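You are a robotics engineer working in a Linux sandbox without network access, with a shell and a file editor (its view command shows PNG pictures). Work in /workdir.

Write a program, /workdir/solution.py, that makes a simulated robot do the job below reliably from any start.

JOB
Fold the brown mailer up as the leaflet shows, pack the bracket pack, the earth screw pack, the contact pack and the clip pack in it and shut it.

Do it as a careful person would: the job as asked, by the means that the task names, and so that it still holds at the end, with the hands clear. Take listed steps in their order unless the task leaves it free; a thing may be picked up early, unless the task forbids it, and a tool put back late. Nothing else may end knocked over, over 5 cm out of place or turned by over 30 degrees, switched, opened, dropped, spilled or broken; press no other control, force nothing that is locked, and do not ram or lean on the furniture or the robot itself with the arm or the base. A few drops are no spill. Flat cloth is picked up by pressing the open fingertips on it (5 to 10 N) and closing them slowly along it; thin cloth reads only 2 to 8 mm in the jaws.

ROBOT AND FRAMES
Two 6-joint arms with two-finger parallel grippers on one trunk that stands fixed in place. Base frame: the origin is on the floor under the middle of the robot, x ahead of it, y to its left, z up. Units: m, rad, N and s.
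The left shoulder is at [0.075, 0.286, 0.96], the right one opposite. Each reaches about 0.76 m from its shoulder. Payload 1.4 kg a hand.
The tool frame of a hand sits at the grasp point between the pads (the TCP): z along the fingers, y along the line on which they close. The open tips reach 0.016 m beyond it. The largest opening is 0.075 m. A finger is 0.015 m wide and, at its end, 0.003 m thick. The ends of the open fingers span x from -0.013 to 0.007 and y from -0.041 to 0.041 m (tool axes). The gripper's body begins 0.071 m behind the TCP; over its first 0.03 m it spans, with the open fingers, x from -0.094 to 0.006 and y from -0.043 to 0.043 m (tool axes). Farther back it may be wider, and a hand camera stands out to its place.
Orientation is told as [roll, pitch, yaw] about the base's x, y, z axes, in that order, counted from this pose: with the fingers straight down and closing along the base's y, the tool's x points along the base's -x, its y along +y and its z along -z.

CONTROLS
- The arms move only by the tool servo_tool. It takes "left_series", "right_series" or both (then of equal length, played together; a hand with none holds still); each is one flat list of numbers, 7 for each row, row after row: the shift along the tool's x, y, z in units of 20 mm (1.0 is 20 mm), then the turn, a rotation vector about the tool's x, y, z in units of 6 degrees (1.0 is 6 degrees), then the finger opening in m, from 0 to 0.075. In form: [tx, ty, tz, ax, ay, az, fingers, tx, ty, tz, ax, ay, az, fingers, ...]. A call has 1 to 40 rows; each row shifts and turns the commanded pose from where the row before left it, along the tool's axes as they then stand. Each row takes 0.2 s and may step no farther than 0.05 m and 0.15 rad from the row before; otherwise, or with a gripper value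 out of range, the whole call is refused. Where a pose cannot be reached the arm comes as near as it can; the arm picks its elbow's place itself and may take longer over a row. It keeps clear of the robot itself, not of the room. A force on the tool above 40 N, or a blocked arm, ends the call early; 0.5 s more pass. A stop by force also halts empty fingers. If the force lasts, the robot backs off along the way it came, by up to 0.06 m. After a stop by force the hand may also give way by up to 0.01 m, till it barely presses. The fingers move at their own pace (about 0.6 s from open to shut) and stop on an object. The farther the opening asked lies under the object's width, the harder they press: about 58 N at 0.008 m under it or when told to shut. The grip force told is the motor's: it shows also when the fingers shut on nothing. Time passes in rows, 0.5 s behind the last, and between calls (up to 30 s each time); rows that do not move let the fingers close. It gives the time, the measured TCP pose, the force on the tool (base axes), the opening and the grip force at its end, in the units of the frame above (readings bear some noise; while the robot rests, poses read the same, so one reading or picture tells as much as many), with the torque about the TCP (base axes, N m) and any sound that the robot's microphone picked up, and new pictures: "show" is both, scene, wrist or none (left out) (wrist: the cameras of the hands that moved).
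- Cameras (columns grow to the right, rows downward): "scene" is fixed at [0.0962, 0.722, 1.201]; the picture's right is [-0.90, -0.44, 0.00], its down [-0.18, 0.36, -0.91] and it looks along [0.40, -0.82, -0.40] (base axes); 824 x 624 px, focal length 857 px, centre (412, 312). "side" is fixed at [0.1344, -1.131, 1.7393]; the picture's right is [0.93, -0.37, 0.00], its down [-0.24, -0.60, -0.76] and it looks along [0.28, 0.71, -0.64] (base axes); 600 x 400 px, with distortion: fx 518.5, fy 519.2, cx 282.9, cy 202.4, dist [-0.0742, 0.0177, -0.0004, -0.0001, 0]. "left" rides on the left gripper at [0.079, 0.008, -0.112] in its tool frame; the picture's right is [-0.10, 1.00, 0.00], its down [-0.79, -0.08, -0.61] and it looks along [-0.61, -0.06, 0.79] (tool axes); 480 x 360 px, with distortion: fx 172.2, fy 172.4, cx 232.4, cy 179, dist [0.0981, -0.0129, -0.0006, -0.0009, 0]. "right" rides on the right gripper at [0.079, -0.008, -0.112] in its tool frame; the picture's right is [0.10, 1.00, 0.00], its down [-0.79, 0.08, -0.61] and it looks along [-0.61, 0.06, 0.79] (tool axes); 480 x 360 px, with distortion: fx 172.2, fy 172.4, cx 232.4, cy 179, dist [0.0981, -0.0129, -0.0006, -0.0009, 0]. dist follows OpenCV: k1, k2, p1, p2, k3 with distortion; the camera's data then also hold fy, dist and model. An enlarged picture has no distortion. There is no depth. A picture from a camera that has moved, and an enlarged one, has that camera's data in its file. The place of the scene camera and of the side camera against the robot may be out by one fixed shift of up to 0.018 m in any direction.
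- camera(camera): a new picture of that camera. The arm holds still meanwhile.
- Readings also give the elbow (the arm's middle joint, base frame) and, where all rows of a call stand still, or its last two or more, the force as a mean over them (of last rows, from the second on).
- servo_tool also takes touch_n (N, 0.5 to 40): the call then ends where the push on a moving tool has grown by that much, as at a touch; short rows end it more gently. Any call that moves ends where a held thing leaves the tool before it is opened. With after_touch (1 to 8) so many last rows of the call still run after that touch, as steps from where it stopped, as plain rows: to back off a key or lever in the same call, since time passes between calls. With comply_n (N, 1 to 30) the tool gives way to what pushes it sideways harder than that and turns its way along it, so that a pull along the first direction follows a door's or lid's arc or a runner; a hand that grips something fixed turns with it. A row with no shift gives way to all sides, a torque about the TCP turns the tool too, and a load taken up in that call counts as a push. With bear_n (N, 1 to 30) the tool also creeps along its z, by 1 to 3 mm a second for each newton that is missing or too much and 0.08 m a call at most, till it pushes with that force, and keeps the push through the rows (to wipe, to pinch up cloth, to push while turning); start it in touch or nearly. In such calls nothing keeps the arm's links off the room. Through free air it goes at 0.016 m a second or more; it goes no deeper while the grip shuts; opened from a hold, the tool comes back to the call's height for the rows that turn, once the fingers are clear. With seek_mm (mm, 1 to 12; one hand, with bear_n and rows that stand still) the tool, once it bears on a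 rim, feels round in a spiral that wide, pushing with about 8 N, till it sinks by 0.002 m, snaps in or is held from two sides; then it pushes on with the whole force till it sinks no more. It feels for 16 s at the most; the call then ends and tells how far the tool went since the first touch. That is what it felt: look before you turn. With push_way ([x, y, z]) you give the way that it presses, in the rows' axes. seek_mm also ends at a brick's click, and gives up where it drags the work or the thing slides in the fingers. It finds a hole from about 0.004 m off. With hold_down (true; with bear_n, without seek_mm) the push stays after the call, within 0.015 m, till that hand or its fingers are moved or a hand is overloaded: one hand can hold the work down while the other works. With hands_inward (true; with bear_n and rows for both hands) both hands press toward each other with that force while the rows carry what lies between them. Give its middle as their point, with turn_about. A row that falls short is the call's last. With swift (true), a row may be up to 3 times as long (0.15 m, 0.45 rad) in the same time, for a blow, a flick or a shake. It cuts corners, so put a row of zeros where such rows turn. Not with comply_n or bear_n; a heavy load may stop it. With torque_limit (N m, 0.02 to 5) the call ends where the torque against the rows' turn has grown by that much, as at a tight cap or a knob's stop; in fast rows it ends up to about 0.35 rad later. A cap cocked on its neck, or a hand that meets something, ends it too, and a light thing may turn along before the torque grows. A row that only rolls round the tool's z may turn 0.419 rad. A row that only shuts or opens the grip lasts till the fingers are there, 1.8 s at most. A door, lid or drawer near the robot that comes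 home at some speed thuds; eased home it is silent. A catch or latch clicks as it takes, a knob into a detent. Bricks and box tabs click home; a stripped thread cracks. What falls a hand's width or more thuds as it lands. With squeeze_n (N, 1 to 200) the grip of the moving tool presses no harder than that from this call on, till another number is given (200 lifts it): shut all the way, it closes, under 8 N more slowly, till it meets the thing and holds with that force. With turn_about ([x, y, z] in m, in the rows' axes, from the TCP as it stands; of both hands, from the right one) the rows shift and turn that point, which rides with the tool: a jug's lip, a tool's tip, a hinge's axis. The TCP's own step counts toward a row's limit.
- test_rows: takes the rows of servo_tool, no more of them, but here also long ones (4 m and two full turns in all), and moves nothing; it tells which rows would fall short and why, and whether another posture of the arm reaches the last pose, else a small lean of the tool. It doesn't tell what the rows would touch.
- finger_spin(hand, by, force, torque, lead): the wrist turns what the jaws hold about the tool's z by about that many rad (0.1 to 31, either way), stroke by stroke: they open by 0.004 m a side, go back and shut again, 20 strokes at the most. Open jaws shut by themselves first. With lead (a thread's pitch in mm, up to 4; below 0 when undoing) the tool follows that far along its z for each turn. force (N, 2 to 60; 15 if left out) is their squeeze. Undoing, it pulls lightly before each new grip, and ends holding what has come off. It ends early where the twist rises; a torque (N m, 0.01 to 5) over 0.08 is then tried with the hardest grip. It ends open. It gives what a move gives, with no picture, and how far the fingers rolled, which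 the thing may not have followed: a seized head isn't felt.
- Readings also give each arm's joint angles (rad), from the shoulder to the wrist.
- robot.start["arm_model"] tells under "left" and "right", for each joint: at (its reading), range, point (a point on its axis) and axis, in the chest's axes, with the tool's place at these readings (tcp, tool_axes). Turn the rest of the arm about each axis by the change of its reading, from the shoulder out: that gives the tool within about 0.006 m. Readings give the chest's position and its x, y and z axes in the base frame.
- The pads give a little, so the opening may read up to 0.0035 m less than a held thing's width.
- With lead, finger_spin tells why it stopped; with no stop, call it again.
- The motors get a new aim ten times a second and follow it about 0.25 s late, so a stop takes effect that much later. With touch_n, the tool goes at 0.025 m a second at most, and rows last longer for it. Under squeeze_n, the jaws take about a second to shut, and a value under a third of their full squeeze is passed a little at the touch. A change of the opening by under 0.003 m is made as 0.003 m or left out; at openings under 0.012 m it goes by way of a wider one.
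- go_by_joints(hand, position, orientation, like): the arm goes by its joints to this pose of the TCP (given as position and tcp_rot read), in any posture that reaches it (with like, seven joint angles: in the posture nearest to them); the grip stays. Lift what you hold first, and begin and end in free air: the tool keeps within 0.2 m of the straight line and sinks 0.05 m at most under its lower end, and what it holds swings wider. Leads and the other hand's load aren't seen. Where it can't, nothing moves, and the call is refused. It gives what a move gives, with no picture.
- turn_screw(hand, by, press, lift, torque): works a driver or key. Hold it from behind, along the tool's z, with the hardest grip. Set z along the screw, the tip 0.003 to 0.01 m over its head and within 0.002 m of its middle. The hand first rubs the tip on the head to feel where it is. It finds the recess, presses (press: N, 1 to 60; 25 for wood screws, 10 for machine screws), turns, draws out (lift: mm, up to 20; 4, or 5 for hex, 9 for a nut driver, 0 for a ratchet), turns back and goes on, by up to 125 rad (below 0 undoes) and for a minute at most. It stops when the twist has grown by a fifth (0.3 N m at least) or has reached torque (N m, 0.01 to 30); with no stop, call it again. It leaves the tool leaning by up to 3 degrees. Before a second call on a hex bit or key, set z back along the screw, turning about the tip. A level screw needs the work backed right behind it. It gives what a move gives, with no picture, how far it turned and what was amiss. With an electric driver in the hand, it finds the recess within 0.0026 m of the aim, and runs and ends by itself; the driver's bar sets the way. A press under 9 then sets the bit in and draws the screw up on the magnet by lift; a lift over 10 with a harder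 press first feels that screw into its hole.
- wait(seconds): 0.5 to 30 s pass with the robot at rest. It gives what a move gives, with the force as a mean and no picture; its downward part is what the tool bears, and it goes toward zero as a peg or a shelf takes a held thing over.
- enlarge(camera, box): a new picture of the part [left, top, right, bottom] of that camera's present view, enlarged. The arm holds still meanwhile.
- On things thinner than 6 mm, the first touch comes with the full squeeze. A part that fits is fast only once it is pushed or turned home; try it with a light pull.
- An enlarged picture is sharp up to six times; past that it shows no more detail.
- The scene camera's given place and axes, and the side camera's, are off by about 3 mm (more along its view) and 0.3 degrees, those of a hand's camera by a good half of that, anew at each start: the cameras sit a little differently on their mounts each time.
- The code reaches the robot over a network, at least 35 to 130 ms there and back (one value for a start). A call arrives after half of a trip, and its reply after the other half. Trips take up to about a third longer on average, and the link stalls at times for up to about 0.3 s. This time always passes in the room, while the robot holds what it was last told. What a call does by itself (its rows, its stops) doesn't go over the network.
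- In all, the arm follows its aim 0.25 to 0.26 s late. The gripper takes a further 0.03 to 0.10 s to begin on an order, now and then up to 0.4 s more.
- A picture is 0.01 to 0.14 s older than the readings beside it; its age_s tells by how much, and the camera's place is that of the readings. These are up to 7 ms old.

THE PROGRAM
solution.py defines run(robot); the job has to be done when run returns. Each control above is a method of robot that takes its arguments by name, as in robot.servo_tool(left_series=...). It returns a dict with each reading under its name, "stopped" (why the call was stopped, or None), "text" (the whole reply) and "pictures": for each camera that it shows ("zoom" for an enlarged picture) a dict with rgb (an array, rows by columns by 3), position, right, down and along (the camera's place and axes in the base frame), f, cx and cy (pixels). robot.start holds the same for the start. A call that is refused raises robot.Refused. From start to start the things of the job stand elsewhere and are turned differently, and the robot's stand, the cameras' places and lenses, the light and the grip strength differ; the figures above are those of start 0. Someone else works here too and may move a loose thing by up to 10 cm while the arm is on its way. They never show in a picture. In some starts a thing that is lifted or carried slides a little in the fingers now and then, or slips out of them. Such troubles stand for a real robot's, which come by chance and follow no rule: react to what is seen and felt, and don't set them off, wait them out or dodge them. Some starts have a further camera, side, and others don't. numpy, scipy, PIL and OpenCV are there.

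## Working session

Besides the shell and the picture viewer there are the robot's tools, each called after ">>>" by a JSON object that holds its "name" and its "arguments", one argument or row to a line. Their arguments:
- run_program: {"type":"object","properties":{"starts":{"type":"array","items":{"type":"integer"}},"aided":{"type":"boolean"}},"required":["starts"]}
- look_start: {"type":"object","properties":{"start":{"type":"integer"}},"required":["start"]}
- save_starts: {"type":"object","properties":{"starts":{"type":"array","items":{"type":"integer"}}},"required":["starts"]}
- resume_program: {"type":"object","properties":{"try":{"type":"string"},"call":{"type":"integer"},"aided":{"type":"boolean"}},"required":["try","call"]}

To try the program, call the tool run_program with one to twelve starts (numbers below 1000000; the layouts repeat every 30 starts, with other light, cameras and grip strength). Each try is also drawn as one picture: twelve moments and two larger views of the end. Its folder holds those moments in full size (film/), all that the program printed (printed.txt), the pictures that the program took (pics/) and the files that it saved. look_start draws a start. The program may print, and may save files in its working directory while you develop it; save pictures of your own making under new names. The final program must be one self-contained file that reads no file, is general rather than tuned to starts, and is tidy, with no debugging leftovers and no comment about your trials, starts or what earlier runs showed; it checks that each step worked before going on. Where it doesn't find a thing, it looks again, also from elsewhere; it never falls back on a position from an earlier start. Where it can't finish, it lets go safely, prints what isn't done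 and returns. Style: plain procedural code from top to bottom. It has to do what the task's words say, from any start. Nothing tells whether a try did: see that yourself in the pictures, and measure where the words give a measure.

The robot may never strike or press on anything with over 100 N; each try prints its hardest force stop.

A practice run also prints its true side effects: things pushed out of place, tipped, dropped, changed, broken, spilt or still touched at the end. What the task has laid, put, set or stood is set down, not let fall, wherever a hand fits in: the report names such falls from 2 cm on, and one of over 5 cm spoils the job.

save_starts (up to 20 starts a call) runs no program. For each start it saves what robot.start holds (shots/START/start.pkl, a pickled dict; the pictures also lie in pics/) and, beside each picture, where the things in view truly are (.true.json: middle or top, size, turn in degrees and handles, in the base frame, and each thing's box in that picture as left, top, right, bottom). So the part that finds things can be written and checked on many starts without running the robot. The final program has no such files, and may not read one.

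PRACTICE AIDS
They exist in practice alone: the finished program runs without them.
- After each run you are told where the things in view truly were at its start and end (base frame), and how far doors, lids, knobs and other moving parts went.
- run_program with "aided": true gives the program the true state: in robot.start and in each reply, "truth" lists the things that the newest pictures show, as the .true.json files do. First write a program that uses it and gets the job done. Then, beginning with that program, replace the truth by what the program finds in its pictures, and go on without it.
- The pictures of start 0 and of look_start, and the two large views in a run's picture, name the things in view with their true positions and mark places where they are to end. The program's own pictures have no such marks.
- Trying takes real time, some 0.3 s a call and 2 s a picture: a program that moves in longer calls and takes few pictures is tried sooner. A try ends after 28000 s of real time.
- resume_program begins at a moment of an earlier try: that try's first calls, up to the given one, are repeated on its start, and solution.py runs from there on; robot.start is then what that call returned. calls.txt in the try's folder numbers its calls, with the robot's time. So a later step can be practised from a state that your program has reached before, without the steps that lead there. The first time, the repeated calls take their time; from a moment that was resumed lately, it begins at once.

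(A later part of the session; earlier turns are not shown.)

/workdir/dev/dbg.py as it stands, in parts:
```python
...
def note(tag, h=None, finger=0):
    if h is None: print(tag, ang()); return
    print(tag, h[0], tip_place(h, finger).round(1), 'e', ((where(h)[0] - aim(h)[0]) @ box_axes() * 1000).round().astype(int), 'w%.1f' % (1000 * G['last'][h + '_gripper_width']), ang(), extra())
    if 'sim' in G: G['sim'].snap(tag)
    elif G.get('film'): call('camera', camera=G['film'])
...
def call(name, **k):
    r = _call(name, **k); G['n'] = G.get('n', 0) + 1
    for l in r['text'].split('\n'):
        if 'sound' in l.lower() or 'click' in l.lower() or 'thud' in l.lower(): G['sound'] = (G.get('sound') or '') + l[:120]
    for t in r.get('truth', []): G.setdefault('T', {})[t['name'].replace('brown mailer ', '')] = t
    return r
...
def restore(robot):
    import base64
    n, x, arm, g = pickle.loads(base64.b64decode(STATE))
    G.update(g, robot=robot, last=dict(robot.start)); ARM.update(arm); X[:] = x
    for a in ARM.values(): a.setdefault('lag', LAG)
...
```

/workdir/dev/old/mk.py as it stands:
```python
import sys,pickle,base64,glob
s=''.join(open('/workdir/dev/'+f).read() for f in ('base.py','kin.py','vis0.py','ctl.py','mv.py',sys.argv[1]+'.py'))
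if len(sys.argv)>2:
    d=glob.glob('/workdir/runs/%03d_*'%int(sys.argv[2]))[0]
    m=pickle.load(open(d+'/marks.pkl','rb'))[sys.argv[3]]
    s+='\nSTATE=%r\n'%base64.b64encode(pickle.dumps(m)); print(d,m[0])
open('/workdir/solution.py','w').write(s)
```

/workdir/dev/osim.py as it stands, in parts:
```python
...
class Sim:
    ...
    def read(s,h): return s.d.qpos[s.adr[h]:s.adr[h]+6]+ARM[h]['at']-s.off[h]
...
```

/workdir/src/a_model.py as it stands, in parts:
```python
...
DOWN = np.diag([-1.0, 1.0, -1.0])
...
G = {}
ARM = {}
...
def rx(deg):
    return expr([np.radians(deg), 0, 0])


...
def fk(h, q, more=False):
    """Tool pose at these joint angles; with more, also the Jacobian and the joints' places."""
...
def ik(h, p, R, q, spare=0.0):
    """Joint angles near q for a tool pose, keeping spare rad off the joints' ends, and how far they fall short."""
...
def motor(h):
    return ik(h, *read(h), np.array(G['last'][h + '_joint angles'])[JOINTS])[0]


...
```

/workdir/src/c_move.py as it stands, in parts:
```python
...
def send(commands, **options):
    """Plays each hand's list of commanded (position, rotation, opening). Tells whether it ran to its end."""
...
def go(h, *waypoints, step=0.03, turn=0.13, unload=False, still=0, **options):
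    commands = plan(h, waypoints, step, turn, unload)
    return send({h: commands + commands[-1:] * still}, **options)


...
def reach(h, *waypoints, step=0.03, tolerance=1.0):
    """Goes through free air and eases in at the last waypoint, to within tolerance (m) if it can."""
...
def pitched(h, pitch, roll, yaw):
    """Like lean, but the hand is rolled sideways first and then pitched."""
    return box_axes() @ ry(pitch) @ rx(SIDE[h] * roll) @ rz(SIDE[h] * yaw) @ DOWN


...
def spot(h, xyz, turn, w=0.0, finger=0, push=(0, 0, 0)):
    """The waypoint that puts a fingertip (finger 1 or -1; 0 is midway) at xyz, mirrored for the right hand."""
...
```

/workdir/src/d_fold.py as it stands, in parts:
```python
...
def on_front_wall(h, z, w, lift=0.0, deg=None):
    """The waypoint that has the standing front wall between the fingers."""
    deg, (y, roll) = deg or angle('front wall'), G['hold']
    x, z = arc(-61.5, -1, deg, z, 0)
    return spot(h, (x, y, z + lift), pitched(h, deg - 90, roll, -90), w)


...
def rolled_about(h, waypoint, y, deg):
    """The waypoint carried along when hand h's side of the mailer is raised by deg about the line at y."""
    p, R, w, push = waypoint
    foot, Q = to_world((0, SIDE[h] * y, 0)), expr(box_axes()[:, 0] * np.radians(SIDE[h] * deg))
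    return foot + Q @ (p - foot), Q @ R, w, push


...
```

```bash
cd /workdir; cat dev/dbg.py dev/mk.py dev/e25.py; echo ------; cat runs/039_start20/printed.txt | tail -50; echo -----; tail -45 runs/039_start20/calls.txt | cut -c1-260
```

```text
# dev helpers (not in the final program)
import pickle, os, copy
np.set_printoptions(precision=4, suppress=True, linewidth=170)
def overlay(view, x=None, scale=2):
    x = X if x is None else x
    im = np.clip(view['rgb'][..., ::-1] * 200, 0, 255).astype(np.uint8); im[view['hidden'], 0] = 160
    im = cv2.resize(im, None, fx=scale, fy=scale, interpolation=cv2.INTER_CUBIC)
    uv, d = edge_pixels(view, x, EDGE_PANEL, EDGE_POINT)
    for u in uv[d > .03]: cv2.circle(im, tuple(int(v) for v in np.clip((u + .5) * scale, -99, 9999)), 1, (0, 0, 255), -1)
    for u in find_edges(view, x, 3)[3]: cv2.circle(im, tuple(int(v) for v in (u + .5) * scale), 1, (0, 255, 0), -1)
    return im
def sheet(ims, cols, path='/tmp/l.png', width=None):
    ims = list(ims); ims += [ims[0] * 0] * (-len(ims) % cols)
    im = np.vstack([np.hstack(ims[i:i + cols]) for i in range(0, len(ims), cols)])
    if width: im = cv2.resize(im, None, fx=width / im.shape[1], fy=width / im.shape[1], interpolation=cv2.INTER_AREA)
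    cv2.imwrite(path, im)
def truth(r=None):
    return {t['name'].replace('brown mailer ', ''): t for t in (r or G['last']).get('truth', [])}
def true_box(r=None):
    m = truth(r)['brown mailer']
    return np.array([*m['centre'][:2], np.radians((m['yaw'] + 270) % 360 - 180)])
def short_name(n):
    return ''.join(w[:1] if i < len(n.split()) - 1 else w[:2] for i, w in enumerate(n.split()))
def ang(r=None):
    T = truth(r); m = T.get('brown mailer', {})
    return ' '.join(short_name(n) + '=%.0f' % t['now'] for n, t in sorted(T.items()) if 'now' in t and abs(t['now']) > G.get('min', 1.5)) + (' | %.0f %.0f %.0f a%.0f t%.0f' % (*(np.array(m['centre']) * 1000 - [0, 0, 741]), m['yaw'] + 90, m['tilt']) if m else '')
def note(tag, h=None, finger=0):
    if h is None: print(tag, ang()); return
    print(tag, h[0], tip_place(h, finger).round(1), 'e', ((where(h)[0] - aim(h)[0]) @ box_axes() * 1000).round().astype(int), 'w%.1f' % (1000 * G['last'][h + '_gripper_width']), ang(), extra())
    if 'sim' in G: G['sim'].snap(tag)
    elif G.get('film'): call('camera', camera=G['film'])
def extra():
    s = ''
    if G.get('short', 0) > 1e-3: s += ' SHORT %.0f' % (G['short'] * 1000)
    if G.get('stop'): s += ' STOP ' + ' '.join(l for l in G['stop'].split('\n') if not l.startswith(('left_', 'right_', 't:', 'chest', 'truth')))[:150]
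    if G.get('sound'): s += ' SOUND ' + G['sound']
    if G.get('tight'): s += ' TIGHT ' + ' '.join('%s%d:%.2f' % (*k, v) for k, v in sorted(G.pop('tight').items()))
    G['short'] = 0; G['stop'] = G['sound'] = None
    return s + (' :: ' + G['sim'].news() if 'sim' in G else '')
_call = call
def call(name, **k):
    r = _call(name, **k); G['n'] = G.get('n', 0) + 1
    for l in r['text'].split('\n'):
        if 'sound' in l.lower() or 'click' in l.lower() or 'thud' in l.lower(): G['sound'] = (G.get('sound') or '') + l[:120]
    for t in r.get('truth', []): G.setdefault('T', {})[t['name'].replace('brown mailer ', '')] = t
    return r
_command = command
def command(h):
    q = ARM[h]['q']; lo, hi = ARM[h]['range'].T
    for j, m in enumerate(np.minimum(q - lo, hi - q)):
        if m < (.6 if j == 2 else .16): G.setdefault('tight', {})[h[0], j + 1] = min(m, G.get('tight', {}).get((h[0], j + 1), 9))
    return _command(h)
_look = look
def look(h, *a, **k):
    if 'sim' in G:
        X[:3] = true_box()
        for n, t in truth().items():
            if n in CREASE: X[CREASE[n]] = np.radians(t['now'])
        return True
    p0 = to_box(where(h)[0]); before = copy.deepcopy((X, G['cov'], ARM))
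    ok = _look(h, *a, **k); T = truth()
    G.setdefault('shots', []).append((h, before, {k: v for k, v in G['last'].items() if k != 'arm_model'}, G['n']))
    print(' look#%d' % (len(G['shots']) - 1), h[0], ok, '%.2f' % G['share'], 'moved', (to_box(where(h)[0]) - p0).round(1), ' '.join('%s=%.0f/%s' % (short_name(n), angle(n), '%.0f' % T[n]['now'] if n in T else '?') for n in CREASE if abs(angle(n)) > 2 or abs(T.get(n, {}).get('now', 0)) > 2))
    return ok
SKIP = ('robot', 'last', 'marks', 'sim', 'shots')
def mark(name):
    if 'sim' in G: return
    G.setdefault('marks', {})[name] = copy.deepcopy((G['n'], X, ARM, {k: v for k, v in G.items() if k not in SKIP}))
    pickle.dump(G['marks'], open('marks.pkl', 'wb')); print('MARK', name, G['n'])
def restore(robot):
    import base64
    n, x, arm, g = pickle.loads(base64.b64decode(STATE))
    G.update(g, robot=robot, last=dict(robot.start)); ARM.update(arm); X[:] = x
    for a in ARM.values(): a.setdefault('lag', LAG)
def dump():
    if 'sim' not in G: pickle.dump(G.get('shots', []), open('shots.pkl', 'wb'))
def now(name): return G['T'][name]['now']
def aided_setup(robot):
    begin(robot); X[:3] = true_box(robot.start); G['n'] = 0
    go_both({h: [parked(h)] for h in HANDS})
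    for h in ('right', 'left'):
        for xyz, turn in (((-20, 60, 130), (0, -10, -30)), ((0, 150, 100), (-25, 0, 0)), ((-40, 30, 90), (-10, 15, -80)), ((100, 60, 100), (0, -35, -10))):
            reach(h, spot(h, xyz, turn, OPEN)); look(h)
        go(h, parked(h))
def peek(h, xyz=(-50, 170, 130), turn=(-15, -10, -30), cheat=()):
    reach(h, spot(h, xyz, turn, OPEN))
    for n in cheat:
        if 'sim' not in G and n in G['T']: expect(n, now(n), 2)
    return look(h)
import sys,pickle,base64,glob
s=''.join(open(f).read() for f in sorted(glob.glob('/workdir/src/[a-y]_*.py'))+['/workdir/dev/dbg.py','/workdir/dev/'+sys.argv[1]+'.py'])
if len(sys.argv)>2:
    d=(glob.glob('/workdir/runs/%03d_*'%int(sys.argv[2])) if sys.argv[2].isdigit() else glob.glob('/workdir/runs/'+sys.argv[2]))[0]
    m=pickle.load(open(d+'/marks.pkl','rb'))[sys.argv[3]]
    s+='\nSTATE=%r\n'%base64.b64encode(pickle.dumps(m)); print(d,m[0])
open('/workdir/solution.py','w').write(s)
def run(robot):
    restore(robot); G['min']=1.5
    h,o='right','left'; x=-12
    go(h,spot(h,(x,99.8,90),pitched(h,-30,0,0),.04))
    def latched(h):
        for n,a in (('outer wall',90),('wall top',85),('inner wall',95),('front ear',90),('back ear',90)): expect(h+' '+n,a,1)
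        expect('back wall',89,2); expect('front wall',88,2); disturb(3,1.5)
    latched(h); peek(h)
    turn = pitched(h, -20, 0, 0)
    reach(h, spot(h, (x, 98.5, 90), turn, 0.0), spot(h, (x, 98.5, 76), turn, 0.0), tolerance=0.002)
    go(h, spot(h, (x, 98.5, 66), turn, 0.0), spot(h, (x, 98.5, 66), turn, 0.0, 0, (0, 0, -14)), step=0.005)
    note('top', h)
    let_go(h, 0.06); note('top',h)
    leave_front_wall(o); disturb(2,1); peek(o); peek(h); go(o,parked(o))
    h,o=o,h
    take_front_wall(o,45,-25); carry(o,.415,0,0); peek(h); mark('held')
    roll_side(h,False); latched(h); peek(h)
    leave_front_wall(o); disturb(2,1); peek(o); peek(h); note('left')
    mark('sides'); dump()
------
 look#0 r True 0.84 moved [16.3 -2.3 -0.1] fwa=88/88 bwa=87/88 li=7/? lfea=85/85 lbea=81/80 rfea=90/90 rbea=90/? rowa=91/90 rwto=85/79 riwa=95/?
top r [-14.7 100.7  70. ] e [-3 -2  3] w0.0 fwa=88 lbea=80 lfea=85 rbea=90 rfea=90 riwa=100 rowa=90 rwto=79 | 413 -2 1 a-7 t0 
top r [-29.6  96.9 139.3] e [3 1 3] w0.0 fwa=88 lbea=80 lfea=85 rfea=90 riwa=100 rowa=90 rwto=79 | 413 -2 1 a-7 t0 
 look#1 l True 0.86 moved [-4.4 -0.6 -0.2] fwa=88/? bwa=88/? li=8/7 lfea=85/85 lbea=81/? rfea=90/90 rbea=90/90 rowa=90/90 rwto=85/79 riwa=95/100
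 look#2 r True 0.80 moved [-0.6  0.2 -0.5] fwa=88/? bwa=88/? li=8/? lfea=85/85 lbea=81/80 rfea=90/90 rbea=90/90 rowa=91/90 rwto=85/79 riwa=95/100
grip r [-63.2  45.8  19.5] e [-1 -1 -2] w2.3 bwa=88 fwa=88 lfea=85 li=7 rbea=90 rfea=90 riwa=100 rowa=90 rwto=79 | 416 -3 1 a-7 t0 
 look#3 l True 0.77 moved [ 4.   1.1 -1. ] fwa=88/88 bwa=87/88 li=8/? lfea=85/85 lbea=81/80 rfea=90/90 rbea=90/90 rowa=90/90 rwto=85/79 riwa=95/100
MARK held 316
tilt r [-67.3  58.4  30.7] e [-5 -7 -4] w2.3 fwa=88 lfea=85 rbea=90 rfea=90 riwa=100 rowa=90 rwto=79 | 402 -15 20 a-1 t10 
under l [ 22.3 190.7  38.1] e [ 34 -17  17] w0.0 fwa=88 lbea=80 liwa=2 lowa=5 lwto=2 rbea=90 rfea=90 riwa=100 rowa=90 rwto=79 | 404 -11 24 a-1 t12 
level l [ 21.9 187.8  65.5] e [ 33 -15  19] w0.0 fwa=89 lbea=82 liwa=8 lowa=34 lwto=9 rfea=90 riwa=100 rowa=90 rwto=79 | 408 0 2 a0 t2 
64 l [ 11.1 139.1 125.4] e [ 23 -13  28] w8.1 fwa=89 liwa=7 lowa=70 lwto=8 rbea=90 rfea=90 riwa=100 rowa=90 rwto=79 | 408 0 2 a0 t1 
88 l [  6.8  97.9 136.1] e [ 21 -14  30] w56.2 fwa=89 lbea=88 liwa=3 lowa=74 lwto=4 rfea=90 riwa=100 rowa=90 rwto=79 | 408 0 4 a0 t3 
124 l [  7.2  74.4 127.9] e [ 21 -13  28] w53.2 fwa=89 lbea=90 liwa=3 lowa=89 lwto=4 rfea=90 riwa=100 rowa=90 rwto=79 | 409 -3 4 a-1 t3 
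160 l [  4.6  59.1 114. ] e [18 -9 28] w56.3 fwa=88 lbea=90 lfea=90 liwa=2 lowa=90 lwto=4 rfea=90 riwa=100 rowa=90 | 409 -4 3 a-1 t2 
180 l [ 18.2  57.8 105. ] e [29 -3 31] w58.5 fwa=88 lbea=89 lfea=89 liwa=2 llwi=-2 lowa=87 lwto=3 rfea=90 riwa=100 rowa=90 | 413 -10 3 a-4 t2 
215 l [12.7 50.3 77.7] e [ 25 -12  28] w52.6 fwa=86 lbea=89 lfea=89 liwa=3 lowa=89 lwto=3 rfea=90 riwa=100 rowa=90 | 412 -10 1 a-4 t0 
237 l [13.1 58.4 67.4] e [ 25 -12  32] w41.9 fwa=87 lbea=90 lfea=90 liwa=6 lowa=90 lwto=6 rfea=90 riwa=100 rowa=90 rwto=79 | 412 -10 1 a-4 t1 
248 l [16.1 64.8 65.2] e [ 28 -10  35] w37.1 fwa=86 lbea=90 lfea=90 liwa=5 lowa=90 lwto=7 rfea=90 riwa=100 rowa=90 rwto=79 | 412 -10 0 a-3 t0 
pinch l [10.6 83.8 56.7] e [21 -8 36] w37.8 fwa=86 lbea=90 lfea=90 liwa=9 lowa=90 lwto=25 rfea=90 riwa=100 rowa=90 rwto=79 | 412 -9 1 a0 t0 
pinch l [ 8.9 84.3 57.9] e [22 -8 38] w36.8 fwa=86 lbea=90 lfea=90 liwa=8 lowa=90 lwto=25 rfea=90 riwa=100 rowa=90 rwto=79 | 412 -9 1 a0 t0 
pinch l [ 9.7 89.  60.2] e [ 20 -10  39] w36.1 fwa=86 lbea=90 lfea=90 liwa=6 lowa=90 lwto=23 rfea=90 riwa=100 rowa=90 rwto=79 | 412 -9 1 a0 t1 
open l [ -0.9 101.1 108.8] e [10  2 16] w33.5 fwa=88 lbea=89 lfea=89 liwa=-3 lowa=80 lwto=6 rfea=90 riwa=100 rowa=90 rwto=79 | 409 -5 24 a2 t12 
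top l [-10.6  98.5  57.2] e [  1   0 -10] w33.5 fwa=85 lbea=89 lfea=89 lowa=87 lwto=12 rfea=90 riwa=100 rowa=90 rwto=79 | 411 -16 1 a1 t0 
 look#4 l False 0.00 moved [-0.1 -0.   0.7] fwa=88/89 bwa=89/? li=8/? lfea=90/86 lbea=90/? lowa=90/28 lwto=85/8 liwa=95/-1 rfea=90/90 rbea=90/90 rowa=90/90 rwto=85/79 riwa=95/100
 look#5 r True 0.66 moved [-20.   -6.7  -0.3] fwa=86/? bwa=88/? li=8/? lfea=90/86 lbea=90/? lowa=90/38 lwto=85/9 liwa=95/0 rfea=90/90 rbea=90/? rowa=91/90 rwto=85/79 riwa=95/100
 look#6 l True 0.73 moved [-0.6 -1.  -0. ] fwa=87/? bwa=87/? li=7/? lfea=90/86 lbea=90/? lowa=90/38 lwto=85/9 liwa=95/0 rfea=90/90 rbea=90/? rowa=91/90 rwto=85/79 riwa=95/100
left lfea=86 lowa=38 lwto=9 rfea=90 riwa=100 rowa=90 rwto=79 | 420 8 0 a2 t0
MARK sides 352
-----
308 523.9 s servo_tool
309 524.0 s camera
310 526.5 s servo_tool
311 529.9 s servo_tool
312 532.2 s servo_tool
313 534.0 s servo_tool
314 536.1 s servo_tool
315 538.9 s servo_tool
316 539.0 s camera
317 540.3 s servo_tool
318 543.5 s servo_tool
319 545.1 s servo_tool
320 547.0 s servo_tool
321 548.8 s servo_tool
322 549.6 s servo_tool
323 550.6 s servo_tool
324 552.1 s servo_tool
325 553.3 s servo_tool
326 554.8 s servo_tool
327 556.6 s servo_tool
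328 557.6 s servo_tool
329 559.0 s servo_tool
330 561.0 s servo_tool
331 562.2 s servo_tool
332 563.9 s servo_tool
333 565.1 s servo_tool
334 566.6 s servo_tool
335 567.8 s servo_tool
336 569.5 s servo_tool
337 571.1 s servo_tool
338 572.1 s servo_tool
339 573.2 s servo_tool
340 574.2 s servo_tool
341 575.2 s servo_tool
342 577.0 s servo_tool
343 579.2 s servo_tool
344 580.5 s servo_tool
345 582.9 s servo_tool
346 583.0 s camera
347 584.3 s servo_tool
348 585.7 s servo_tool
349 588.8 s servo_tool
350 588.9 s camera
351 590.5 s servo_tool
352 590.6 s camera
```

```bash
cd /workdir; cat dev/osim.py dev/lib.py dev/geo.py; cat /tmp/t.py; ls runs/039_start20 runs/039_start20/pics | head -40
```

```text
# offline physics stand-in for the robot (dev only); exec after lib.py
import mujoco, copy
START0=pickle.load(open('/workdir/shots/20/start.pkl','rb'))
KP=STIFFNESS; BAND=LAG
def panels():
    Pn={'base':(None,None,None,0,rect(-61.5,61.5,-103.2,103.2)),
        'front wall':('base',(-61.5,0),(0,1,0),200,rect(-124.6,-63,-100,100)),
        'back wall':('base',(61.5,0),(0,-1,0),200,rect(63,124.6,-100,100)),
        'lid':('back wall',(124.6,0),(0,-1,0),185,rect(126,244.2,-92.3,92.3)),
        'tuck flap':('lid',(244.2,0),(0,-1,0),174,[(245.5,-87),(282,-87),(301,-76),(304,-65),(304,65),(301,76),(282,87),(245.5,87)])}
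    for n,g in (('left',1),('right',-1)):
        m=lambda L,sx=1:[(sx*x,g*y) for x,y in L]
        ear=[(65.5,103),(122.8,103),(121,134),(106.5,156.8),(69,156.8),(65.5,153)]
        Pn[n+' front ear']=('front wall',(0,g*100),(g,0,0),57,m(ear,-1)); Pn[n+' back ear']=('back wall',(0,g*100),(g,0,0),57,m(ear))
        Pn[n+' outer wall']=('base',(0,g*103.2),(g,0,0),127,m(rect(-63.5,63.5,104.5,166.3)))
        Pn[n+' wall top']=(n+' outer wall',(0,g*166.3),(g,0,0),119,m(rect(-59.5,59.5,166.3,173)))
        Pn[n+' inner wall']=(n+' wall top',(0,g*173),(g,0,0),119,m([(-59.5,173),(59.5,173),(56,233.5),(-56,233.5)]))
        Pn[n+' lid wing']=('lid',(0,g*92.2),(g,0,0),111,m([(127,93),(131,106),(141,120),(158,133.5),(180,146),(220.5,146),(238.5,93)]))
    return Pn
OPANELS=panels()
def model(box=(0.42,0,0),mu=0.8,packs=()):
    meshes=[]; V=lambda a:' '.join('%.5f'%x for x in np.ravel(a))
    def mesh(p,name,cls):
        meshes.append('<mesh name="%s" vertex="%s"/>'%(name,V(p))); return '<geom name="%s" mesh="%s" class="%s"/>'%(name,name,cls)
    arms=''
    for h in ('left','right'):
        a=ARM[h]; L,F=links(h); prev=np.zeros(3); s=''
        for k in range(6):
            c=a['point'][k]
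            s+='<body name="%s%d" pos="%s" gravcomp="1"><inertial pos="0 0 0" mass="%g" diaginertia=".002 .002 .002"/><joint name="%s%d" axis="%s" armature="%g" damping="%g" frictionloss="%g" solimpfriction=".99 .999 .001" solreffriction=".005 1"/>'%(h,k,V(c-prev),[.1,1.,1.,.5,.4,.6][k],h,k,V(a['axis'][k]),.03 if k<3 else .005,6 if k<3 else 1.0,KP[k]*BAND[k]); prev=c
            for i,p in enumerate(L.get(k,[])): s+=mesh(p-c,'%s.l%d.%d'%(h[0],k,i),'arm')
        for sd,ps in F.items():
            s+='<body name="%sf%d" gravcomp="1"><inertial pos="0 0 0" mass=".05" diaginertia="1e-4 1e-4 1e-4"/><joint name="%sf%d" type="slide" axis="%s" armature="1" damping="60" range="0 .0375" solreflimit=".005 1"/>'%(h,sd,h,sd,V(sd*a['R'][:,1]))
            for i,p in enumerate(ps): s+=mesh(p-prev,'%s.f%+d.%d'%(h[0],sd,i),'arm')
            s+='</body>'
        arms+=s+'</body>'*6
    def panel(n,o):
        par,c,ax,L,poly=OPANELS[n]; c=np.array([*(c or (0,0)),0])/1000
        s='<body name="%s" pos="%s">'%(n,V(c-o))
        s+='<joint name="%s" axis="%s" range="-1.5 3.1" armature="2e-5" damping="%g" stiffness="1"/>'%(n,V(ax),L*4e-5) if par else '<freejoint/>'
        s+=mesh(np.array([(x,y,z) for x,y in poly for z in (-1.45,1.45)])/1000-c,n,'card')
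        return s+''.join(panel(k,c) for k in OPANELS if OPANELS[k][0]==n)+'</body>'
    b=panel('base',np.zeros(3))
    b=b.replace('<body name="base" pos="0.00000 0.00000 0.00000">','<body name="base" pos="%g %g .7415" euler="0 0 %g">'%(box[0],box[1],np.radians(box[2])))
    pk=''.join('<body name="%s" pos="%s" euler="0 0 %g"><freejoint/><geom name="%s" type="box" size="%s" class="card" density="500"/></body>'%(n,V([x,y,.74+sz[2]/2000]),np.radians(a),n,V(np.array(sz)/2000)) for n,sz,x,y,a in packs)
    eq=''.join('<joint joint1="%sf1" joint2="%sf-1" solref=".005 1"/>'%(h,h) for h in ARM)
    return mujoco.MjModel.from_xml_string('''<mujoco><compiler angle="radian"/><option timestep=".002" integrator="implicitfast" cone="elliptic" impratio="10"/>
<default><geom solref=".005 1" solimp=".98 .999 .001"/><default class="arm"><geom type="mesh" contype="2" conaffinity="1" friction="%g"/></default><default class="card"><geom type="mesh" contype="1" conaffinity="1" friction=".6" density="200"/></default></default>
<asset>%s</asset><worldbody><geom name="table" type="plane" size="1 1 1" pos="0 0 .74" friction=".35" priority="1"/><geom name="slab" type="box" size=".125 .45 .03" pos=".035 0 .85" contype="0" conaffinity="0"/>%s%s%s</worldbody><equality>%s</equality></mujoco>'''%(mu,''.join(meshes),arms,b,pk,eq))
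class Kin:
    def __init__(s,m):
        s.m=m; s.d=mujoco.MjData(m); nm=[m.geom(i).name for i in range(m.ngeom)]; s.nm=nm
        s.g={h:[i for i,n in enumerate(nm) if n.startswith(h[0]+'.')] for h in ARM}; s.slab=nm.index('slab')
        s.adr={h:m.joint(h+'0').qposadr[0] for h in ARM}; s.cards=[nm.index(n) for n in OPANELS]
    def put(s,h,q,w):
        s.d.qpos[s.adr[h]:s.adr[h]+6]=q-ARM[h]['at']; s.d.qpos[s.adr[h]+6:s.adr[h]+8]=w/2
    def dist(s,A,B,mx=0.08):
        m,d=s.m,s.d; A=np.array(A); B=np.array(B)
        lo=np.linalg.norm(d.geom_xpos[A][:,None]-d.geom_xpos[B],axis=2)-m.geom_rbound[A][:,None]-m.geom_rbound[B]; best=(mx,None,None)
        for k in np.argsort(lo,axis=None):
            i,j=divmod(k,len(B))
            if lo[i,j]>best[0]: break
            x=mujoco.mj_geomDistance(m,d,A[i],B[j],mx,None)
            if x==0: x=mujoco.mj_geomDistance(m,d,B[j],A[i],mx*1.7,None)
            if x==0: continue
            if x<best[0]: best=(x,s.nm[A[i]],s.nm[B[j]])
        return best
    def gaps(s):
        mujoco.mj_kinematics(s.m,s.d)
        return s.dist(s.g['left'],s.g['right']), min(s.dist([i for i in s.g[h] if '.l1' not in s.nm[i]],[s.slab]) for h in ARM)
class Sim:
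    def __init__(s,box=(0.42,0,0),mu=0.8,packs=(),keep=0.6,stiff=1.0,off=None,folds=None):
        load_arms(START0); s.m=m=model(box,mu,packs); s.d=d=mujoco.MjData(m); s.K=Kin(m); s.keep=keep
        s.hn=[n for n in OPANELS if OPANELS[n][0]]; s.j=np.array([m.joint(n).id for n in s.hn]); s.qa=m.jnt_qposadr[s.j]
        s.ty=np.array([OPANELS[n][3] for n in s.hn])*1e-3*stiff; s.top=np.zeros(len(s.j)); s.rest=np.zeros(len(s.j))
        s.off=off or {h:np.zeros(6) for h in ARM}; s.packs=[p[0] for p in packs]
        s.q={h:ARM[h]['at'].copy() for h in ARM}; s.aim={h:s.q[h].copy() for h in ARM}; s.cmd={h:fk(h,s.q[h]) for h in ARM}
        s.w={h:.075 for h in ARM}; s.wa=dict(s.w); s.sq={h:58. for h in ARM}
        s.adr=s.K.adr; s.dof={h:m.joint(h+'0').dofadr[0] for h in ARM}
        for h in ARM: d.qpos[s.adr[h]+6:s.adr[h]+8]=.0375; d.qpos[s.adr[h]:s.adr[h]+6]=s.off[h]
        for n,a in (folds or {}).items():
            i=s.hn.index(n); d.qpos[s.qa[i]]=np.radians(a); s.top[i]=np.radians(a/keep+9.5); s.rest[i]=np.radians(a)-(s.top[i]-np.radians(a))/3
        s.touch={}; s.warn={}; s.frames=[]; s.peak=np.zeros(len(s.j)); s.crease(); mujoco.mj_forward(m,d)
        s.start=dict(s.reply(),arm_model=START0['arm_model']); s.start['chest position']=START0['chest position']
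    def crease(s):
        th=s.d.qpos[s.qa]; y=np.radians(9.5); s.top=np.maximum(s.top,np.abs(th)); rng=(y+(1-s.keep)*np.maximum(s.top-y,0))/.75
        s.rest=np.clip(s.rest,th-rng,th+np.minimum(rng,np.radians(42))); s.peak=np.maximum(s.peak,th)
        k1=.8*s.ty/rng; k2=.2*s.ty/.02; s.r2=np.clip(getattr(s,'r2',th+.02*(th>0)),th-.02,th+.02)
        s.m.qpos_spring[s.qa]=(k1*s.rest+k2*s.r2)/(k1+k2); s.m.jnt_stiffness[s.j]=k1+k2
    def read(s,h): return s.d.qpos[s.adr[h]:s.adr[h]+6]+ARM[h]['at']-s.off[h]
    def run(s,T,q1=None):
        m,d=s.m,s.d; n=int(round(T/.004)); q0=dict(s.q)
        for i in range(n):
            for h in ARM:
                if q1 and h in q1: s.q[h]=q0[h]+(q1[h]-q0[h])*(i+1)/n
                s.aim[h]+=(s.q[h]-s.aim[h])*.035; k=s.dof[h]
                d.qfrc_applied[k:k+6]=KP*(s.aim[h]-s.read(h))
                w=2*d.qpos[s.adr[h]+6]; s.wa[h]+=np.clip(s.w[h]-(.008 if s.w[h]==0 else 0)-s.wa[h],-5e-4,5e-4)
                d.qfrc_applied[k+6:k+8]=np.clip((s.wa[h]-w)*7000,-s.sq[h],40)
            s.crease(); mujoco.mj_step(m,d,2)
            if i%10==0:
                f=np.zeros(6); tot={}
                for c in range(d.ncon):
                    a,b=(s.K.nm[g] for g in d.contact.geom[c])
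                    if a[1]=='.' or b[1]=='.' or (a in s.packs)!=(b in s.packs) and 'table' not in (a,b):
                        mujoco.mj_contactForce(m,d,c,f); k=tuple(sorted((a,b),key=lambda x:x[1]!='.')); tot[k]=tot.get(k,0)+f[0]
                for k,v in tot.items():
                    if v>.15: s.touch[k]=max(s.touch.get(k,0),v)
    def reply(s,**k):
        r=dict(stopped=None,text='',pictures={},t=s.d.time,**k)
        for h in ARM:
            q=s.read(h); p,R=fk(h,q); J=fk(h,q,True)[2]
            r[h+'_position']=list(p); r[h+'_tcp_rot']=list(Rotation.from_matrix(R@DOWN).as_euler('xyz')); r[h+'_joint angles']=list(np.insert(q,2,0))
            r[h+'_gripper_width']=max(0,2*s.d.qpos[s.adr[h]+6]); r[h+'_contact_force']=''
        b=s.d.body('base'); R=b.xmat.reshape(3,3)
        r['truth']=[dict(name='brown mailer',centre=np.round(b.xpos,4).tolist(),yaw=round(float(np.degrees(np.arctan2(R[1,0],R[0,0]))-90),1),tilt=round(float(np.degrees(np.arccos(min(1,R[2,2])))),1))]
        r['truth']+=[dict(name='brown mailer '+n,now=float(np.degrees(s.d.qpos[a])),centre=s.d.body(n).xipos.tolist()) for n,a in zip(s.hn,s.qa)]
        for n in s.packs: R=s.d.body(n).xmat.reshape(3,3); r['truth'].append(dict(name=n,centre=np.round(s.d.body(n).xpos,4).tolist(),yaw=float(np.degrees(np.arctan2(R[1,0],R[0,0])))))
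        return r
    def servo_tool(s,left_series=None,right_series=None,squeeze_n=None,**k):
        rows={h:np.reshape(x,(-1,7)) for h,x in (('left',left_series),('right',right_series)) if x is not None}
        for h in rows:
            if squeeze_n: s.sq[h]=min(58,squeeze_n)
        for i in range(len(next(iter(rows.values())))):
            q1={}
            for h,x in rows.items():
                p,R=s.cmd[h]; s.cmd[h]=(p+R@x[i,:3]*.02,R@expr(x[i,3:6]*np.radians(6))); s.w[h]=x[i,6]
                q1[h],e=ik(h,*s.cmd[h],s.q[h])
                if e>1e-3: s.warn['reach '+h]=max(s.warn.get('reach '+h,0),round(e*1000))
            s.run(.2,q1)
            for h in ARM: s.K.put(h,s.read(h)+s.off[h],2*s.d.qpos[s.adr[h]+6])
            for x,a,b in s.K.gaps():
                if x<.015 and x!=0: s.warn[a+'/'+b]=min(s.warn.get(a+'/'+b,99),round(x*1000))
        s.run(.56); return s.reply()
    def wait(s,seconds): s.run(min(seconds,1)); return s.reply()
    def camera(s,**k): return s.reply()
    enlarge=camera
    def news(s):
        t=' '.join('%s>%s:%.0f'%(a,''.join(w[0] for w in b.split()) if ' ' in b else b,v) for (a,b),v in sorted(s.touch.items()) if not (b=='front wall' and '.f' in a and v>8 and not G.get('all'))); w=dict(s.warn); s.touch={}; s.warn={}
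        return t+(' WARN %s'%w if w else '')
    def snap(s,tag=''):
        m,d=s.m,s.d; P=[]
        for i,n in enumerate(s.K.nm):
            if n=='table': continue
            if m.geom_type[i]==7: k=m.geom_dataid[i]; v=m.mesh_vert[m.mesh_vertadr[k]:m.mesh_vertadr[k]+m.mesh_vertnum[k]]
            else: v=boxp(*[(-x,x) for x in m.geom_size[i]])
            P.append((n,v@d.geom_xmat[i].reshape(3,3).T+d.geom_xpos[i]))
        s.frames.append((tag,P))
    def film(s,views=((200,35),),cols=4,S=330,span=.5,c=None):
        ims=[]
        for tag,P in s.frames:
          for az,el in views:
            a,e=np.radians([az,el]); f=np.array([np.cos(e)*np.cos(a),np.cos(e)*np.sin(a),np.sin(e)]); r=np.array([-np.sin(a),np.cos(a),0]); u=np.cross(f,r)
            im=np.full((S,S,3),240,np.uint8); o=np.array(c if c is not None else dict(P)['base'].mean(0)+[0,0,.08])
            for n,v in sorted(P,key=lambda x:x[1].mean(0)@f if x[0]!='base' else -9):
                if n=='slab' or '.l1' in n: continue
                H=(cv2.convexHull(np.float32(np.c_[(v-o)@r,-(v-o)@u]*S/span+S/2))*8).astype(np.int32); ov=im.copy()
                col=(200,120,120) if n[:2]=='l.' else (120,170,120) if n[:2]=='r.' else (110,170,215) if n in OPANELS else (90,90,230)
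                cv2.fillConvexPoly(ov,H,col,cv2.LINE_AA,3); im=cv2.addWeighted(ov,.6,im,.4,0); cv2.polylines(im,[H],True,(30,30,30),1,cv2.LINE_AA,3)
            cv2.putText(im,str(tag),(3,14),0,.5,(0,0,200),1); ims.append(im)
        ims+=[ims[0]*0]*(-len(ims)%cols)
        cv2.imwrite('/tmp/l.png',np.vstack([np.hstack(ims[i:i+cols]) for i in range(0,len(ims),cols)]))
def osetup(**k):
    S=Sim(**k); G.clear(); begin(S); G['sim']=S; PLAY[:]=0
    go_both({h:[parked(h)] for h in HANDS}); look('left')
    return S
import sys,glob
for f in sorted(glob.glob('/workdir/src/[a-y]_*.py'))+['/workdir/dev/dbg.py','/workdir/dev/geo.py']: exec(compile(open(f).read(),f,'exec'))
# offline convex model of the arms (dev only)
import numpy as np, itertools
def boxp(x,y,z): return np.array(list(itertools.product(x,y,z)),float)
def cyl(a,b,r,n=10):
    a,b=np.array(a,float),np.array(b,float); d=(b-a)/np.linalg.norm(b-a); u=np.cross(d,[.3,.5,.8]); u/=np.linalg.norm(u); v=np.cross(d,u)
    c=[r*(np.cos(t)*u+np.sin(t)*v) for t in np.arange(n)*2*np.pi/n]
    return np.vstack([a+c,b+c])
# finger (+y side), tool frame mm, inner face at y=0
GFINGER=[np.vstack([boxp((-5,4),(0,3),(15,)),boxp((-8,4),(0,3.5),(12,)),boxp((-18,5),(0,6),(0,))]),
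        np.vstack([boxp((-18,5),(0,6),(0,)),boxp((-57,6),(2,17),(-47,))]),
        np.vstack([boxp((-57,6),(2,17),(-47,)),boxp((-94,6),(3,28),(-63,-70))])]
def hand_parts(g):
    c=np.array([86,8*g,-123]); Rc=np.array([[-.1*g,1,0],[-.79,-.08*g,-.61],[-.61,-.06*g,.79]])
    return [boxp((-94,6),(-46,46),(-71,-91)), cyl((-44,0,-91),(-44,0,-137),29), boxp((-90,-70),(-14,14),(-91,-111)),
            boxp((-20,80),(8*g-4,8*g+4),(-127,-119)), boxp((-12,12),(-12,12),(-12,12))@Rc+c]
def link_frames(h,q):
    """transform of each link from the arm_model pose"""
    a=ARM[h]; R=np.eye(3); t=np.zeros(3); out=[]
    for w,c,d in zip(a['axis'],a['point'],q-a['at']):
        Q=expr(w*d); t=t+R@(c-Q@c); R=R@Q; out.append((R,t))
    return out
def links(h):
    """convex pieces per link in world at the arm_model pose"""
    a=ARM[h]; P=a['point']; A=a['axis']; g=1 if h=='left' else -1
    T=lambda v: v/1000@a['R'].T+a['tcp']
    z=a['R'][:,2]; o=T(np.array([-44,0,0.])); n=A[4]
    j5=o+z*((P[4]-o)@z); n=n*np.sign((P[4]-j5)@n)
    mid=lambda p: p-A[1]*((p-P[0])@A[1])
    e,w=mid(P[2]),mid(P[3]); s=mid(P[1])
    L={1:[cyl(s,e,.036)],2:[cyl(e,w,.036),cyl(e-A[1]*.04,e+A[1]*.04,.04)],
       3:[cyl(w-A[1]*.035,w+A[1]*.035,.032),cyl(w,j5+(w-j5)*.55,.033),cyl(j5+n*.030-z*.005,j5+n*.090-z*.005,.034)],
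       4:[cyl(T(np.array([-44,0,-137.])),T(np.array([-44,0,-198.])),.03)],5:[T(p) for p in hand_parts(g)]}
    return L,{s_:[T(p*[1,s_,1]) for p in GFINGER] for s_ in (1,-1)}
def pieces(h,q,w):
    L,F=ARM[h].setdefault('geo',None) or links(h); ARM[h]['geo']=(L,F)
    fr=link_frames(h,q); out=[]
    for k,ps in L.items(): out+=[(k,p@fr[k][0].T+fr[k][1]) for p in ps]
    for s,ps in F.items(): out+=[(6+i,(p+s*w/2*ARM[h]['R'][:,1])@fr[5][0].T+fr[5][1]) for i,p in enumerate(ps)]
    return out
exec(open('/workdir/dev/lib.py').read()); exec(open('/workdir/dev/osim.py').read())
S=osetup(box=(.395,-.02,21),mu=.7,folds={'front wall':82,'back wall':72,'lid':3})
press('right',(-30,203),(0,-15,0),.048,above=100); look('left'); flatten_back_wall('left')
S.film(((120,25),),4,380,.6)
runs/039_start20:
calls.txt
film
film.png
marks.pkl
pics
printed.txt
shots.pkl
solution.py

runs/039_start20/pics:
355_right.json
355_right.png
364_left.json
364_left.png
366_right.json
366_right.png
373_left.json
373_left.png
405_left.json
405_left.png
409_right.json
409_right.png
411_left.json
411_left.png
```

```bash
cd /workdir; cat > dev/e26.py <<'E'
def run(robot):
    restore(robot); G['min']=1.5
    o,h='right','left'; x=-12
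    def finger(y, z, roll, w=0.0, push=(0, 0, 0)):
        return spot(h, (x, y, z), pitched(h, np.interp(roll, (-50, -20), (-18, -30)), roll, 0), w, -1, push)
    global _call
    c0=_call
    def c1(name,**k):
        r=c0(name,**k)
        print('  >>',' | '.join(l for l in r['text'].split('\n') if not l.startswith(('left_', 'right_', 'chest', 'truth')))[:400], r['stopped'], 'dq',(ARM[h]['q']-motor(h)).round(3),'cmd-read',((ARM[h]['cmd'][0]-read(h)[0])*1000).round())
        return r
    _call=c1
    print(ARM[h]['bias'],ARM[h]['lag'],ARM[h]['load'],ARM[h]['q'],motor(h))
    go(o, rolled_about(h, on_front_wall(o, 18, 0, 2), -105, 12), step=0.015)
    note('tilt', o)
    reach(h, finger(290, 120, -50), finger(275, 25, -50)); note('low',h)
    print(ARM[h]['q'],motor(h))
    go(h, finger(208, 18, -50), step=0.015)
    note('under', h)
    print(G['last']['text'][:1500])
E
cd dev; python mk.py e26 39 held
```

```text
/workdir/runs/039_start20 316
```

>>> {"name": "resume_program", "arguments": {
  "try": "039_start20",
  "call": 316,
  "aided": true
}}

```text
start 20: the program ran to its end; ended at 545 s after 3 calls; force stops 0; side effects: so box front is still touched; so box left inner is still touched; picture: runs/040_start20/film.png
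truly, at the start (base frame, m): brown mailer middle [0.391, 0.021, 0.741], turned -93.0 degrees; bracket pack middle [0.426, 0.355, 0.752], turned -137.0 degrees; brown mailer inside top [0.395, 0.021, 0.743], turned -93.0 degrees; earth screw pack middle [0.582, 0.207, 0.749], turned -159.0 degrees; contact pack middle [0.422, -0.367, 0.75], turned -88.0 degrees; clip pack middle [0.504, -0.269, 0.749], turned 121.0 degrees; brown mailer left front ear middle [0.306, 0.153, 0.741], turned to -0.0 degrees (shut 90.0, open 0.0); brown mailer front wall middle [0.298, 0.026, 0.741], turned to 0.0 degrees (shut 90.0, open 0.0); brown mailer left outer wall middle [0.398, 0.156, 0.741], turned to 0.0 degrees (shut 90.0, open 0.0); brown mailer right front ear middle [0.293, -0.101, 0.741], turned to -0.0 degrees (shut 90.0, open 0.0); brown mailer left wall top middle [0.399, 0.191, 0.741], turned to 0.0 degrees (shut 90.0, open 0.0); brown mailer right outer wall middle [0.384, -0.113, 0.741], turned to 0.0 degrees (shut 90.0, open 0.0); brown mailer right wall top middle [0.383, -0.148, 0.741], turned to 0.0 degrees (shut 90.0, open 0.0); brown mailer left inner wall middle [0.401, 0.225, 0.741], turned to 0.0 degrees (shut 90.0, open 0.0); brown mailer right inner wall middle [0.381, -0.182, 0.741], turned to 0.0 degrees (shut 90.0, open 0.0); brown mailer left back ear middle [0.489, 0.144, 0.741], turned to 0.0 degrees (shut 90.0, open 0.0)
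truly, at the end (base frame, m): brown mailer middle [0.404, -0.011, 0.766], turned -91.0 degrees; bracket pack middle [0.426, 0.355, 0.752], turned -137.0 degrees; brown mailer inside top [0.408, -0.011, 0.767], turned -91.0 degrees; earth screw pack middle [0.58, 0.215, 0.749], turned -172.0 degrees; contact pack middle [0.422, -0.367, 0.75], turned -88.0 degrees; clip pack middle [0.507, -0.272, 0.749], turned 115.0 degrees; brown mailer left inner wall middle [0.406, 0.186, 0.818], turned to 2.2 degrees (shut 90.0, open 0.0); brown mailer left wall top middle [0.406, 0.154, 0.805], turned to 2.5 degrees (shut 90.0, open 0.0); brown mailer front wall middle [0.342, -0.016, 0.797], turned to 88.5 degrees (shut 90.0, open 0.0); brown mailer right inner wall middle [0.403, -0.112, 0.779], turned to 99.9 degrees (shut 90.0, open 0.0); brown mailer right outer wall middle [0.403, -0.118, 0.776], turned to 89.6 degrees (shut 90.0, open 0.0); brown mailer left outer wall middle [0.405, 0.121, 0.795], turned to 4.9 degrees (shut 90.0, open 0.0); brown mailer right wall top middle [0.403, -0.121, 0.808], turned to 79.3 degrees (shut 90.0, open 0.0); brown mailer right back ear middle [0.438, -0.115, 0.775], turned to 89.5 degrees (shut 90.0, open 0.0); brown mailer left back ear middle [0.441, 0.085, 0.816], turned to 80.3 degrees (shut 90.0, open 0.0); brown mailer left front ear middle [0.37, 0.084, 0.817], turned to 85.4 degrees (shut 90.0, open 0.0)
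truly, parts that move: brown mailer left front ear turns from 90 (shut) to 0 (open) degrees: -0 at the start, -0 to 85.5 on the way, 85.4 at the end; brown mailer front wall turns from 90 (shut) to 0 (open) degrees: 0 at the start, 0 to 88.5 on the way, 88.5 at the end; brown mailer left outer wall turns from 90 (shut) to 0 (open) degrees: 0 at the start, 0 to 4.9 on the way, 4.9 at the end; brown mailer right front ear turns from 90 (shut) to 0 (open) degrees: -0 at the start, -0 to 90 on the way, 89.5 at the end; brown mailer left wall top turns from 90 (shut) to 0 (open) degrees: 0 at the start, 0 to 2.5 on the way, 2.5 at the end; brown mailer right outer wall turns from 90 (shut) to 0 (open) degrees: 0 at the start, 0 to 90.4 on the way, 89.6 at the end; brown mailer right wall top turns from 90 (shut) to 0 (open) degrees: 0 at the start, 0 to 79.3 on the way, 79.3 at the end; brown mailer left inner wall turns from 90 (shut) to 0 (open) degrees: 0 at the start, 0 to 2.2 on the way, 2.2 at the end
[ 0.025  -0.0166 -0.0185  0.0188  0.0224  0.025 ] [0.0086 0.0283 0.0058 0.0195 0.0161 0.021 ] [-0.  0. -0.  0. -0.  0.] [ 0.3312  0.1742  2.0164  0.6733  1.3637 -0.1458] [ 0.3048  0.1071  2.028   0.5847  1.2864 -0.1743]
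  >> t: 540.1 | right joints allow a turn about the tool's z of: [3.142, -1.047] | stops so far: 2, the hardest at 49 N None dq [ 0.026  0.067 -0.012  0.089  0.077  0.028] cmd-read [-21.  -2. -22.]
tilt r [-67.3  58.6  31. ] e [-5 -7 -4] w2.3 fwa=88 lfea=85 rbea=90 rfea=90 riwa=100 rowa=90 rwto=79 | 402 -15 20 a-1 t10 
  >> t: 543.3 | left joints allow a turn about the tool's z of: [1.571, -2.618] | stops so far: 2, the hardest at 49 N None dq [-0.057 -0.053  0.131  0.004  0.107 -0.027] cmd-read [ -78. -107.   96.]
low l [ 29.5 255.2  41.5] e [ 41 -20  14] w0.0 bwa=88 fwa=88 rbea=90 rfea=90 riwa=100 rowa=90 rwto=79 | 403 -9 24 a0 t12 
[-0.3198  0.7451  1.9188  0.5575  0.644  -0.5187] [-0.2627  0.7976  1.7876  0.553   0.5369 -0.4918]
  >> t: 544.9 | left joints allow a turn about the tool's z of: [1.92, -2.269] | stops so far: 2, the hardest at 49 N None dq [-0.028 -0.031  0.088  0.053  0.105 -0.041] cmd-read [-30.  74. -14.]
under l [ 22.1 191.1  38. ] e [ 33 -17  17] w0.0 fwa=88 lbea=80 liwa=2 lowa=5 lwto=2 rbea=90 rfea=90 riwa=100 rowa=90 rwto=79 | 404 -10 25 a-1 t12 
t: 544.9
left_position: [0.4248, 0.1994, 0.7887]
left_tcp_rot: [-0.993, -0.421, 0.007]
left_contact_force: [3.8, 3.2, -3.1]
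left_wrist_torque: [-0.13, 0.02, -0.02]
left_gripper_width: 0.0
left_grasp_force: 41.0
left_joint angles: [-0.105, 0.716, 0.0, 2.0, 0.152, 0.545, -0.173]
left_elbow: [0.2522, 0.3199, 1.159]
right_position: [0.3434, -0.0746, 0.782]
right_tcp_rot: [0.056, -0.641, 1.517]
right_contact_force: [3.9, 0.7, -1.9]
right_wrist_torque: [-0.04, 0.1, -0.13]
right_gripper_width: 0.0023
right_grasp_force: 32.5
right_joint angles: [0.508, 0.457, 0.0, 2.18, 0.178, 1.007, -0.932]
right_elbow: [0.1788, -0.2339, 1.1971]
left joints allow a turn about the tool's z of: [1.92, -2.269]
chest position: [-0.0, -0.0, 0.9599]
chest axes: [[1.0, 0.0, 0.0], [0.0, 1.0, 0.0], [0.0, 0.0, 1.0]]
stops so far: 2, the hardest at 49 N
```

```bash
cd /workdir; cat > dev/e26.py <<'E'
def run(robot):
    restore(robot); G['min']=1.5
    o,h='right','left'
    a=ARM[h]
    def probe(tag):
        q0=ik(h,*a['cmd'],motor(h))[0]; out=[]
        print(tag,'now',((q0-motor(h))*1000).round())
        for s in (1,-1):
            send({h:[(*fk(h,q0+s*.07),.05)]+[(*fk(h,q0+s*d),.05) for d in (.04,.02,.005,0,0)]}); out.append(q0-motor(h))
        print(tag,'mean',(np.mean(out,0)*1000).round(),'half',((out[1]-out[0])*500).round())
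    probe('before')
    p=np.array([.35,.25,.95]); R=rx(-20)@DOWN
    r=call('go_by_joints',hand=h,position=p.tolist(),orientation=Rotation.from_matrix(R@DOWN).as_euler('xyz').tolist()); a['cmd']=(p,R)
    print(r['t'],r['stopped'])
    probe('joints')
    # press the table with the left, then provoke a stop with the right hand
    send({h:[(np.array([.3,.33,.80]),DOWN,0),(np.array([.3,.33,.745]),DOWN,0),(np.array([.3,.33,.73]),DOWN,0)]})
    q0=ik(h,*a['cmd'],motor(h))[0]; print('pressing',((q0-motor(h))*1000).round(),G['last']['left_contact_force'])
    r=call('servo_tool',right_series=[0,0,.1,0,0,0,0]*12,touch_n=3); print(r['stopped'],G['last']['left_contact_force'])
    q1=motor(h); old=a['cmd']
    send({h:[(np.array([.3,.33,.85]),DOWN,0)]}); probe('after other stop')
    r=call('go_by_joints',hand=h,position=p.tolist(),orientation=Rotation.from_matrix(R@DOWN).as_euler('xyz').tolist()); a['cmd']=(p,R)
    send({h:[(np.array([.3,.33,.78]),DOWN,0)]})
    r=call('servo_tool',left_series=[0,0,.2,0,0,0,0]*14,touch_n=8); print(r['stopped'],G['last']['left_contact_force'])
    a['cmd']=read(h)
    send({h:[(np.array([.3,.33,.85]),DOWN,0)]}); probe('after own stop, cmd=read')
E
cd dev; python mk.py e26 39 held
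```

```text
/workdir/runs/039_start20 316
```

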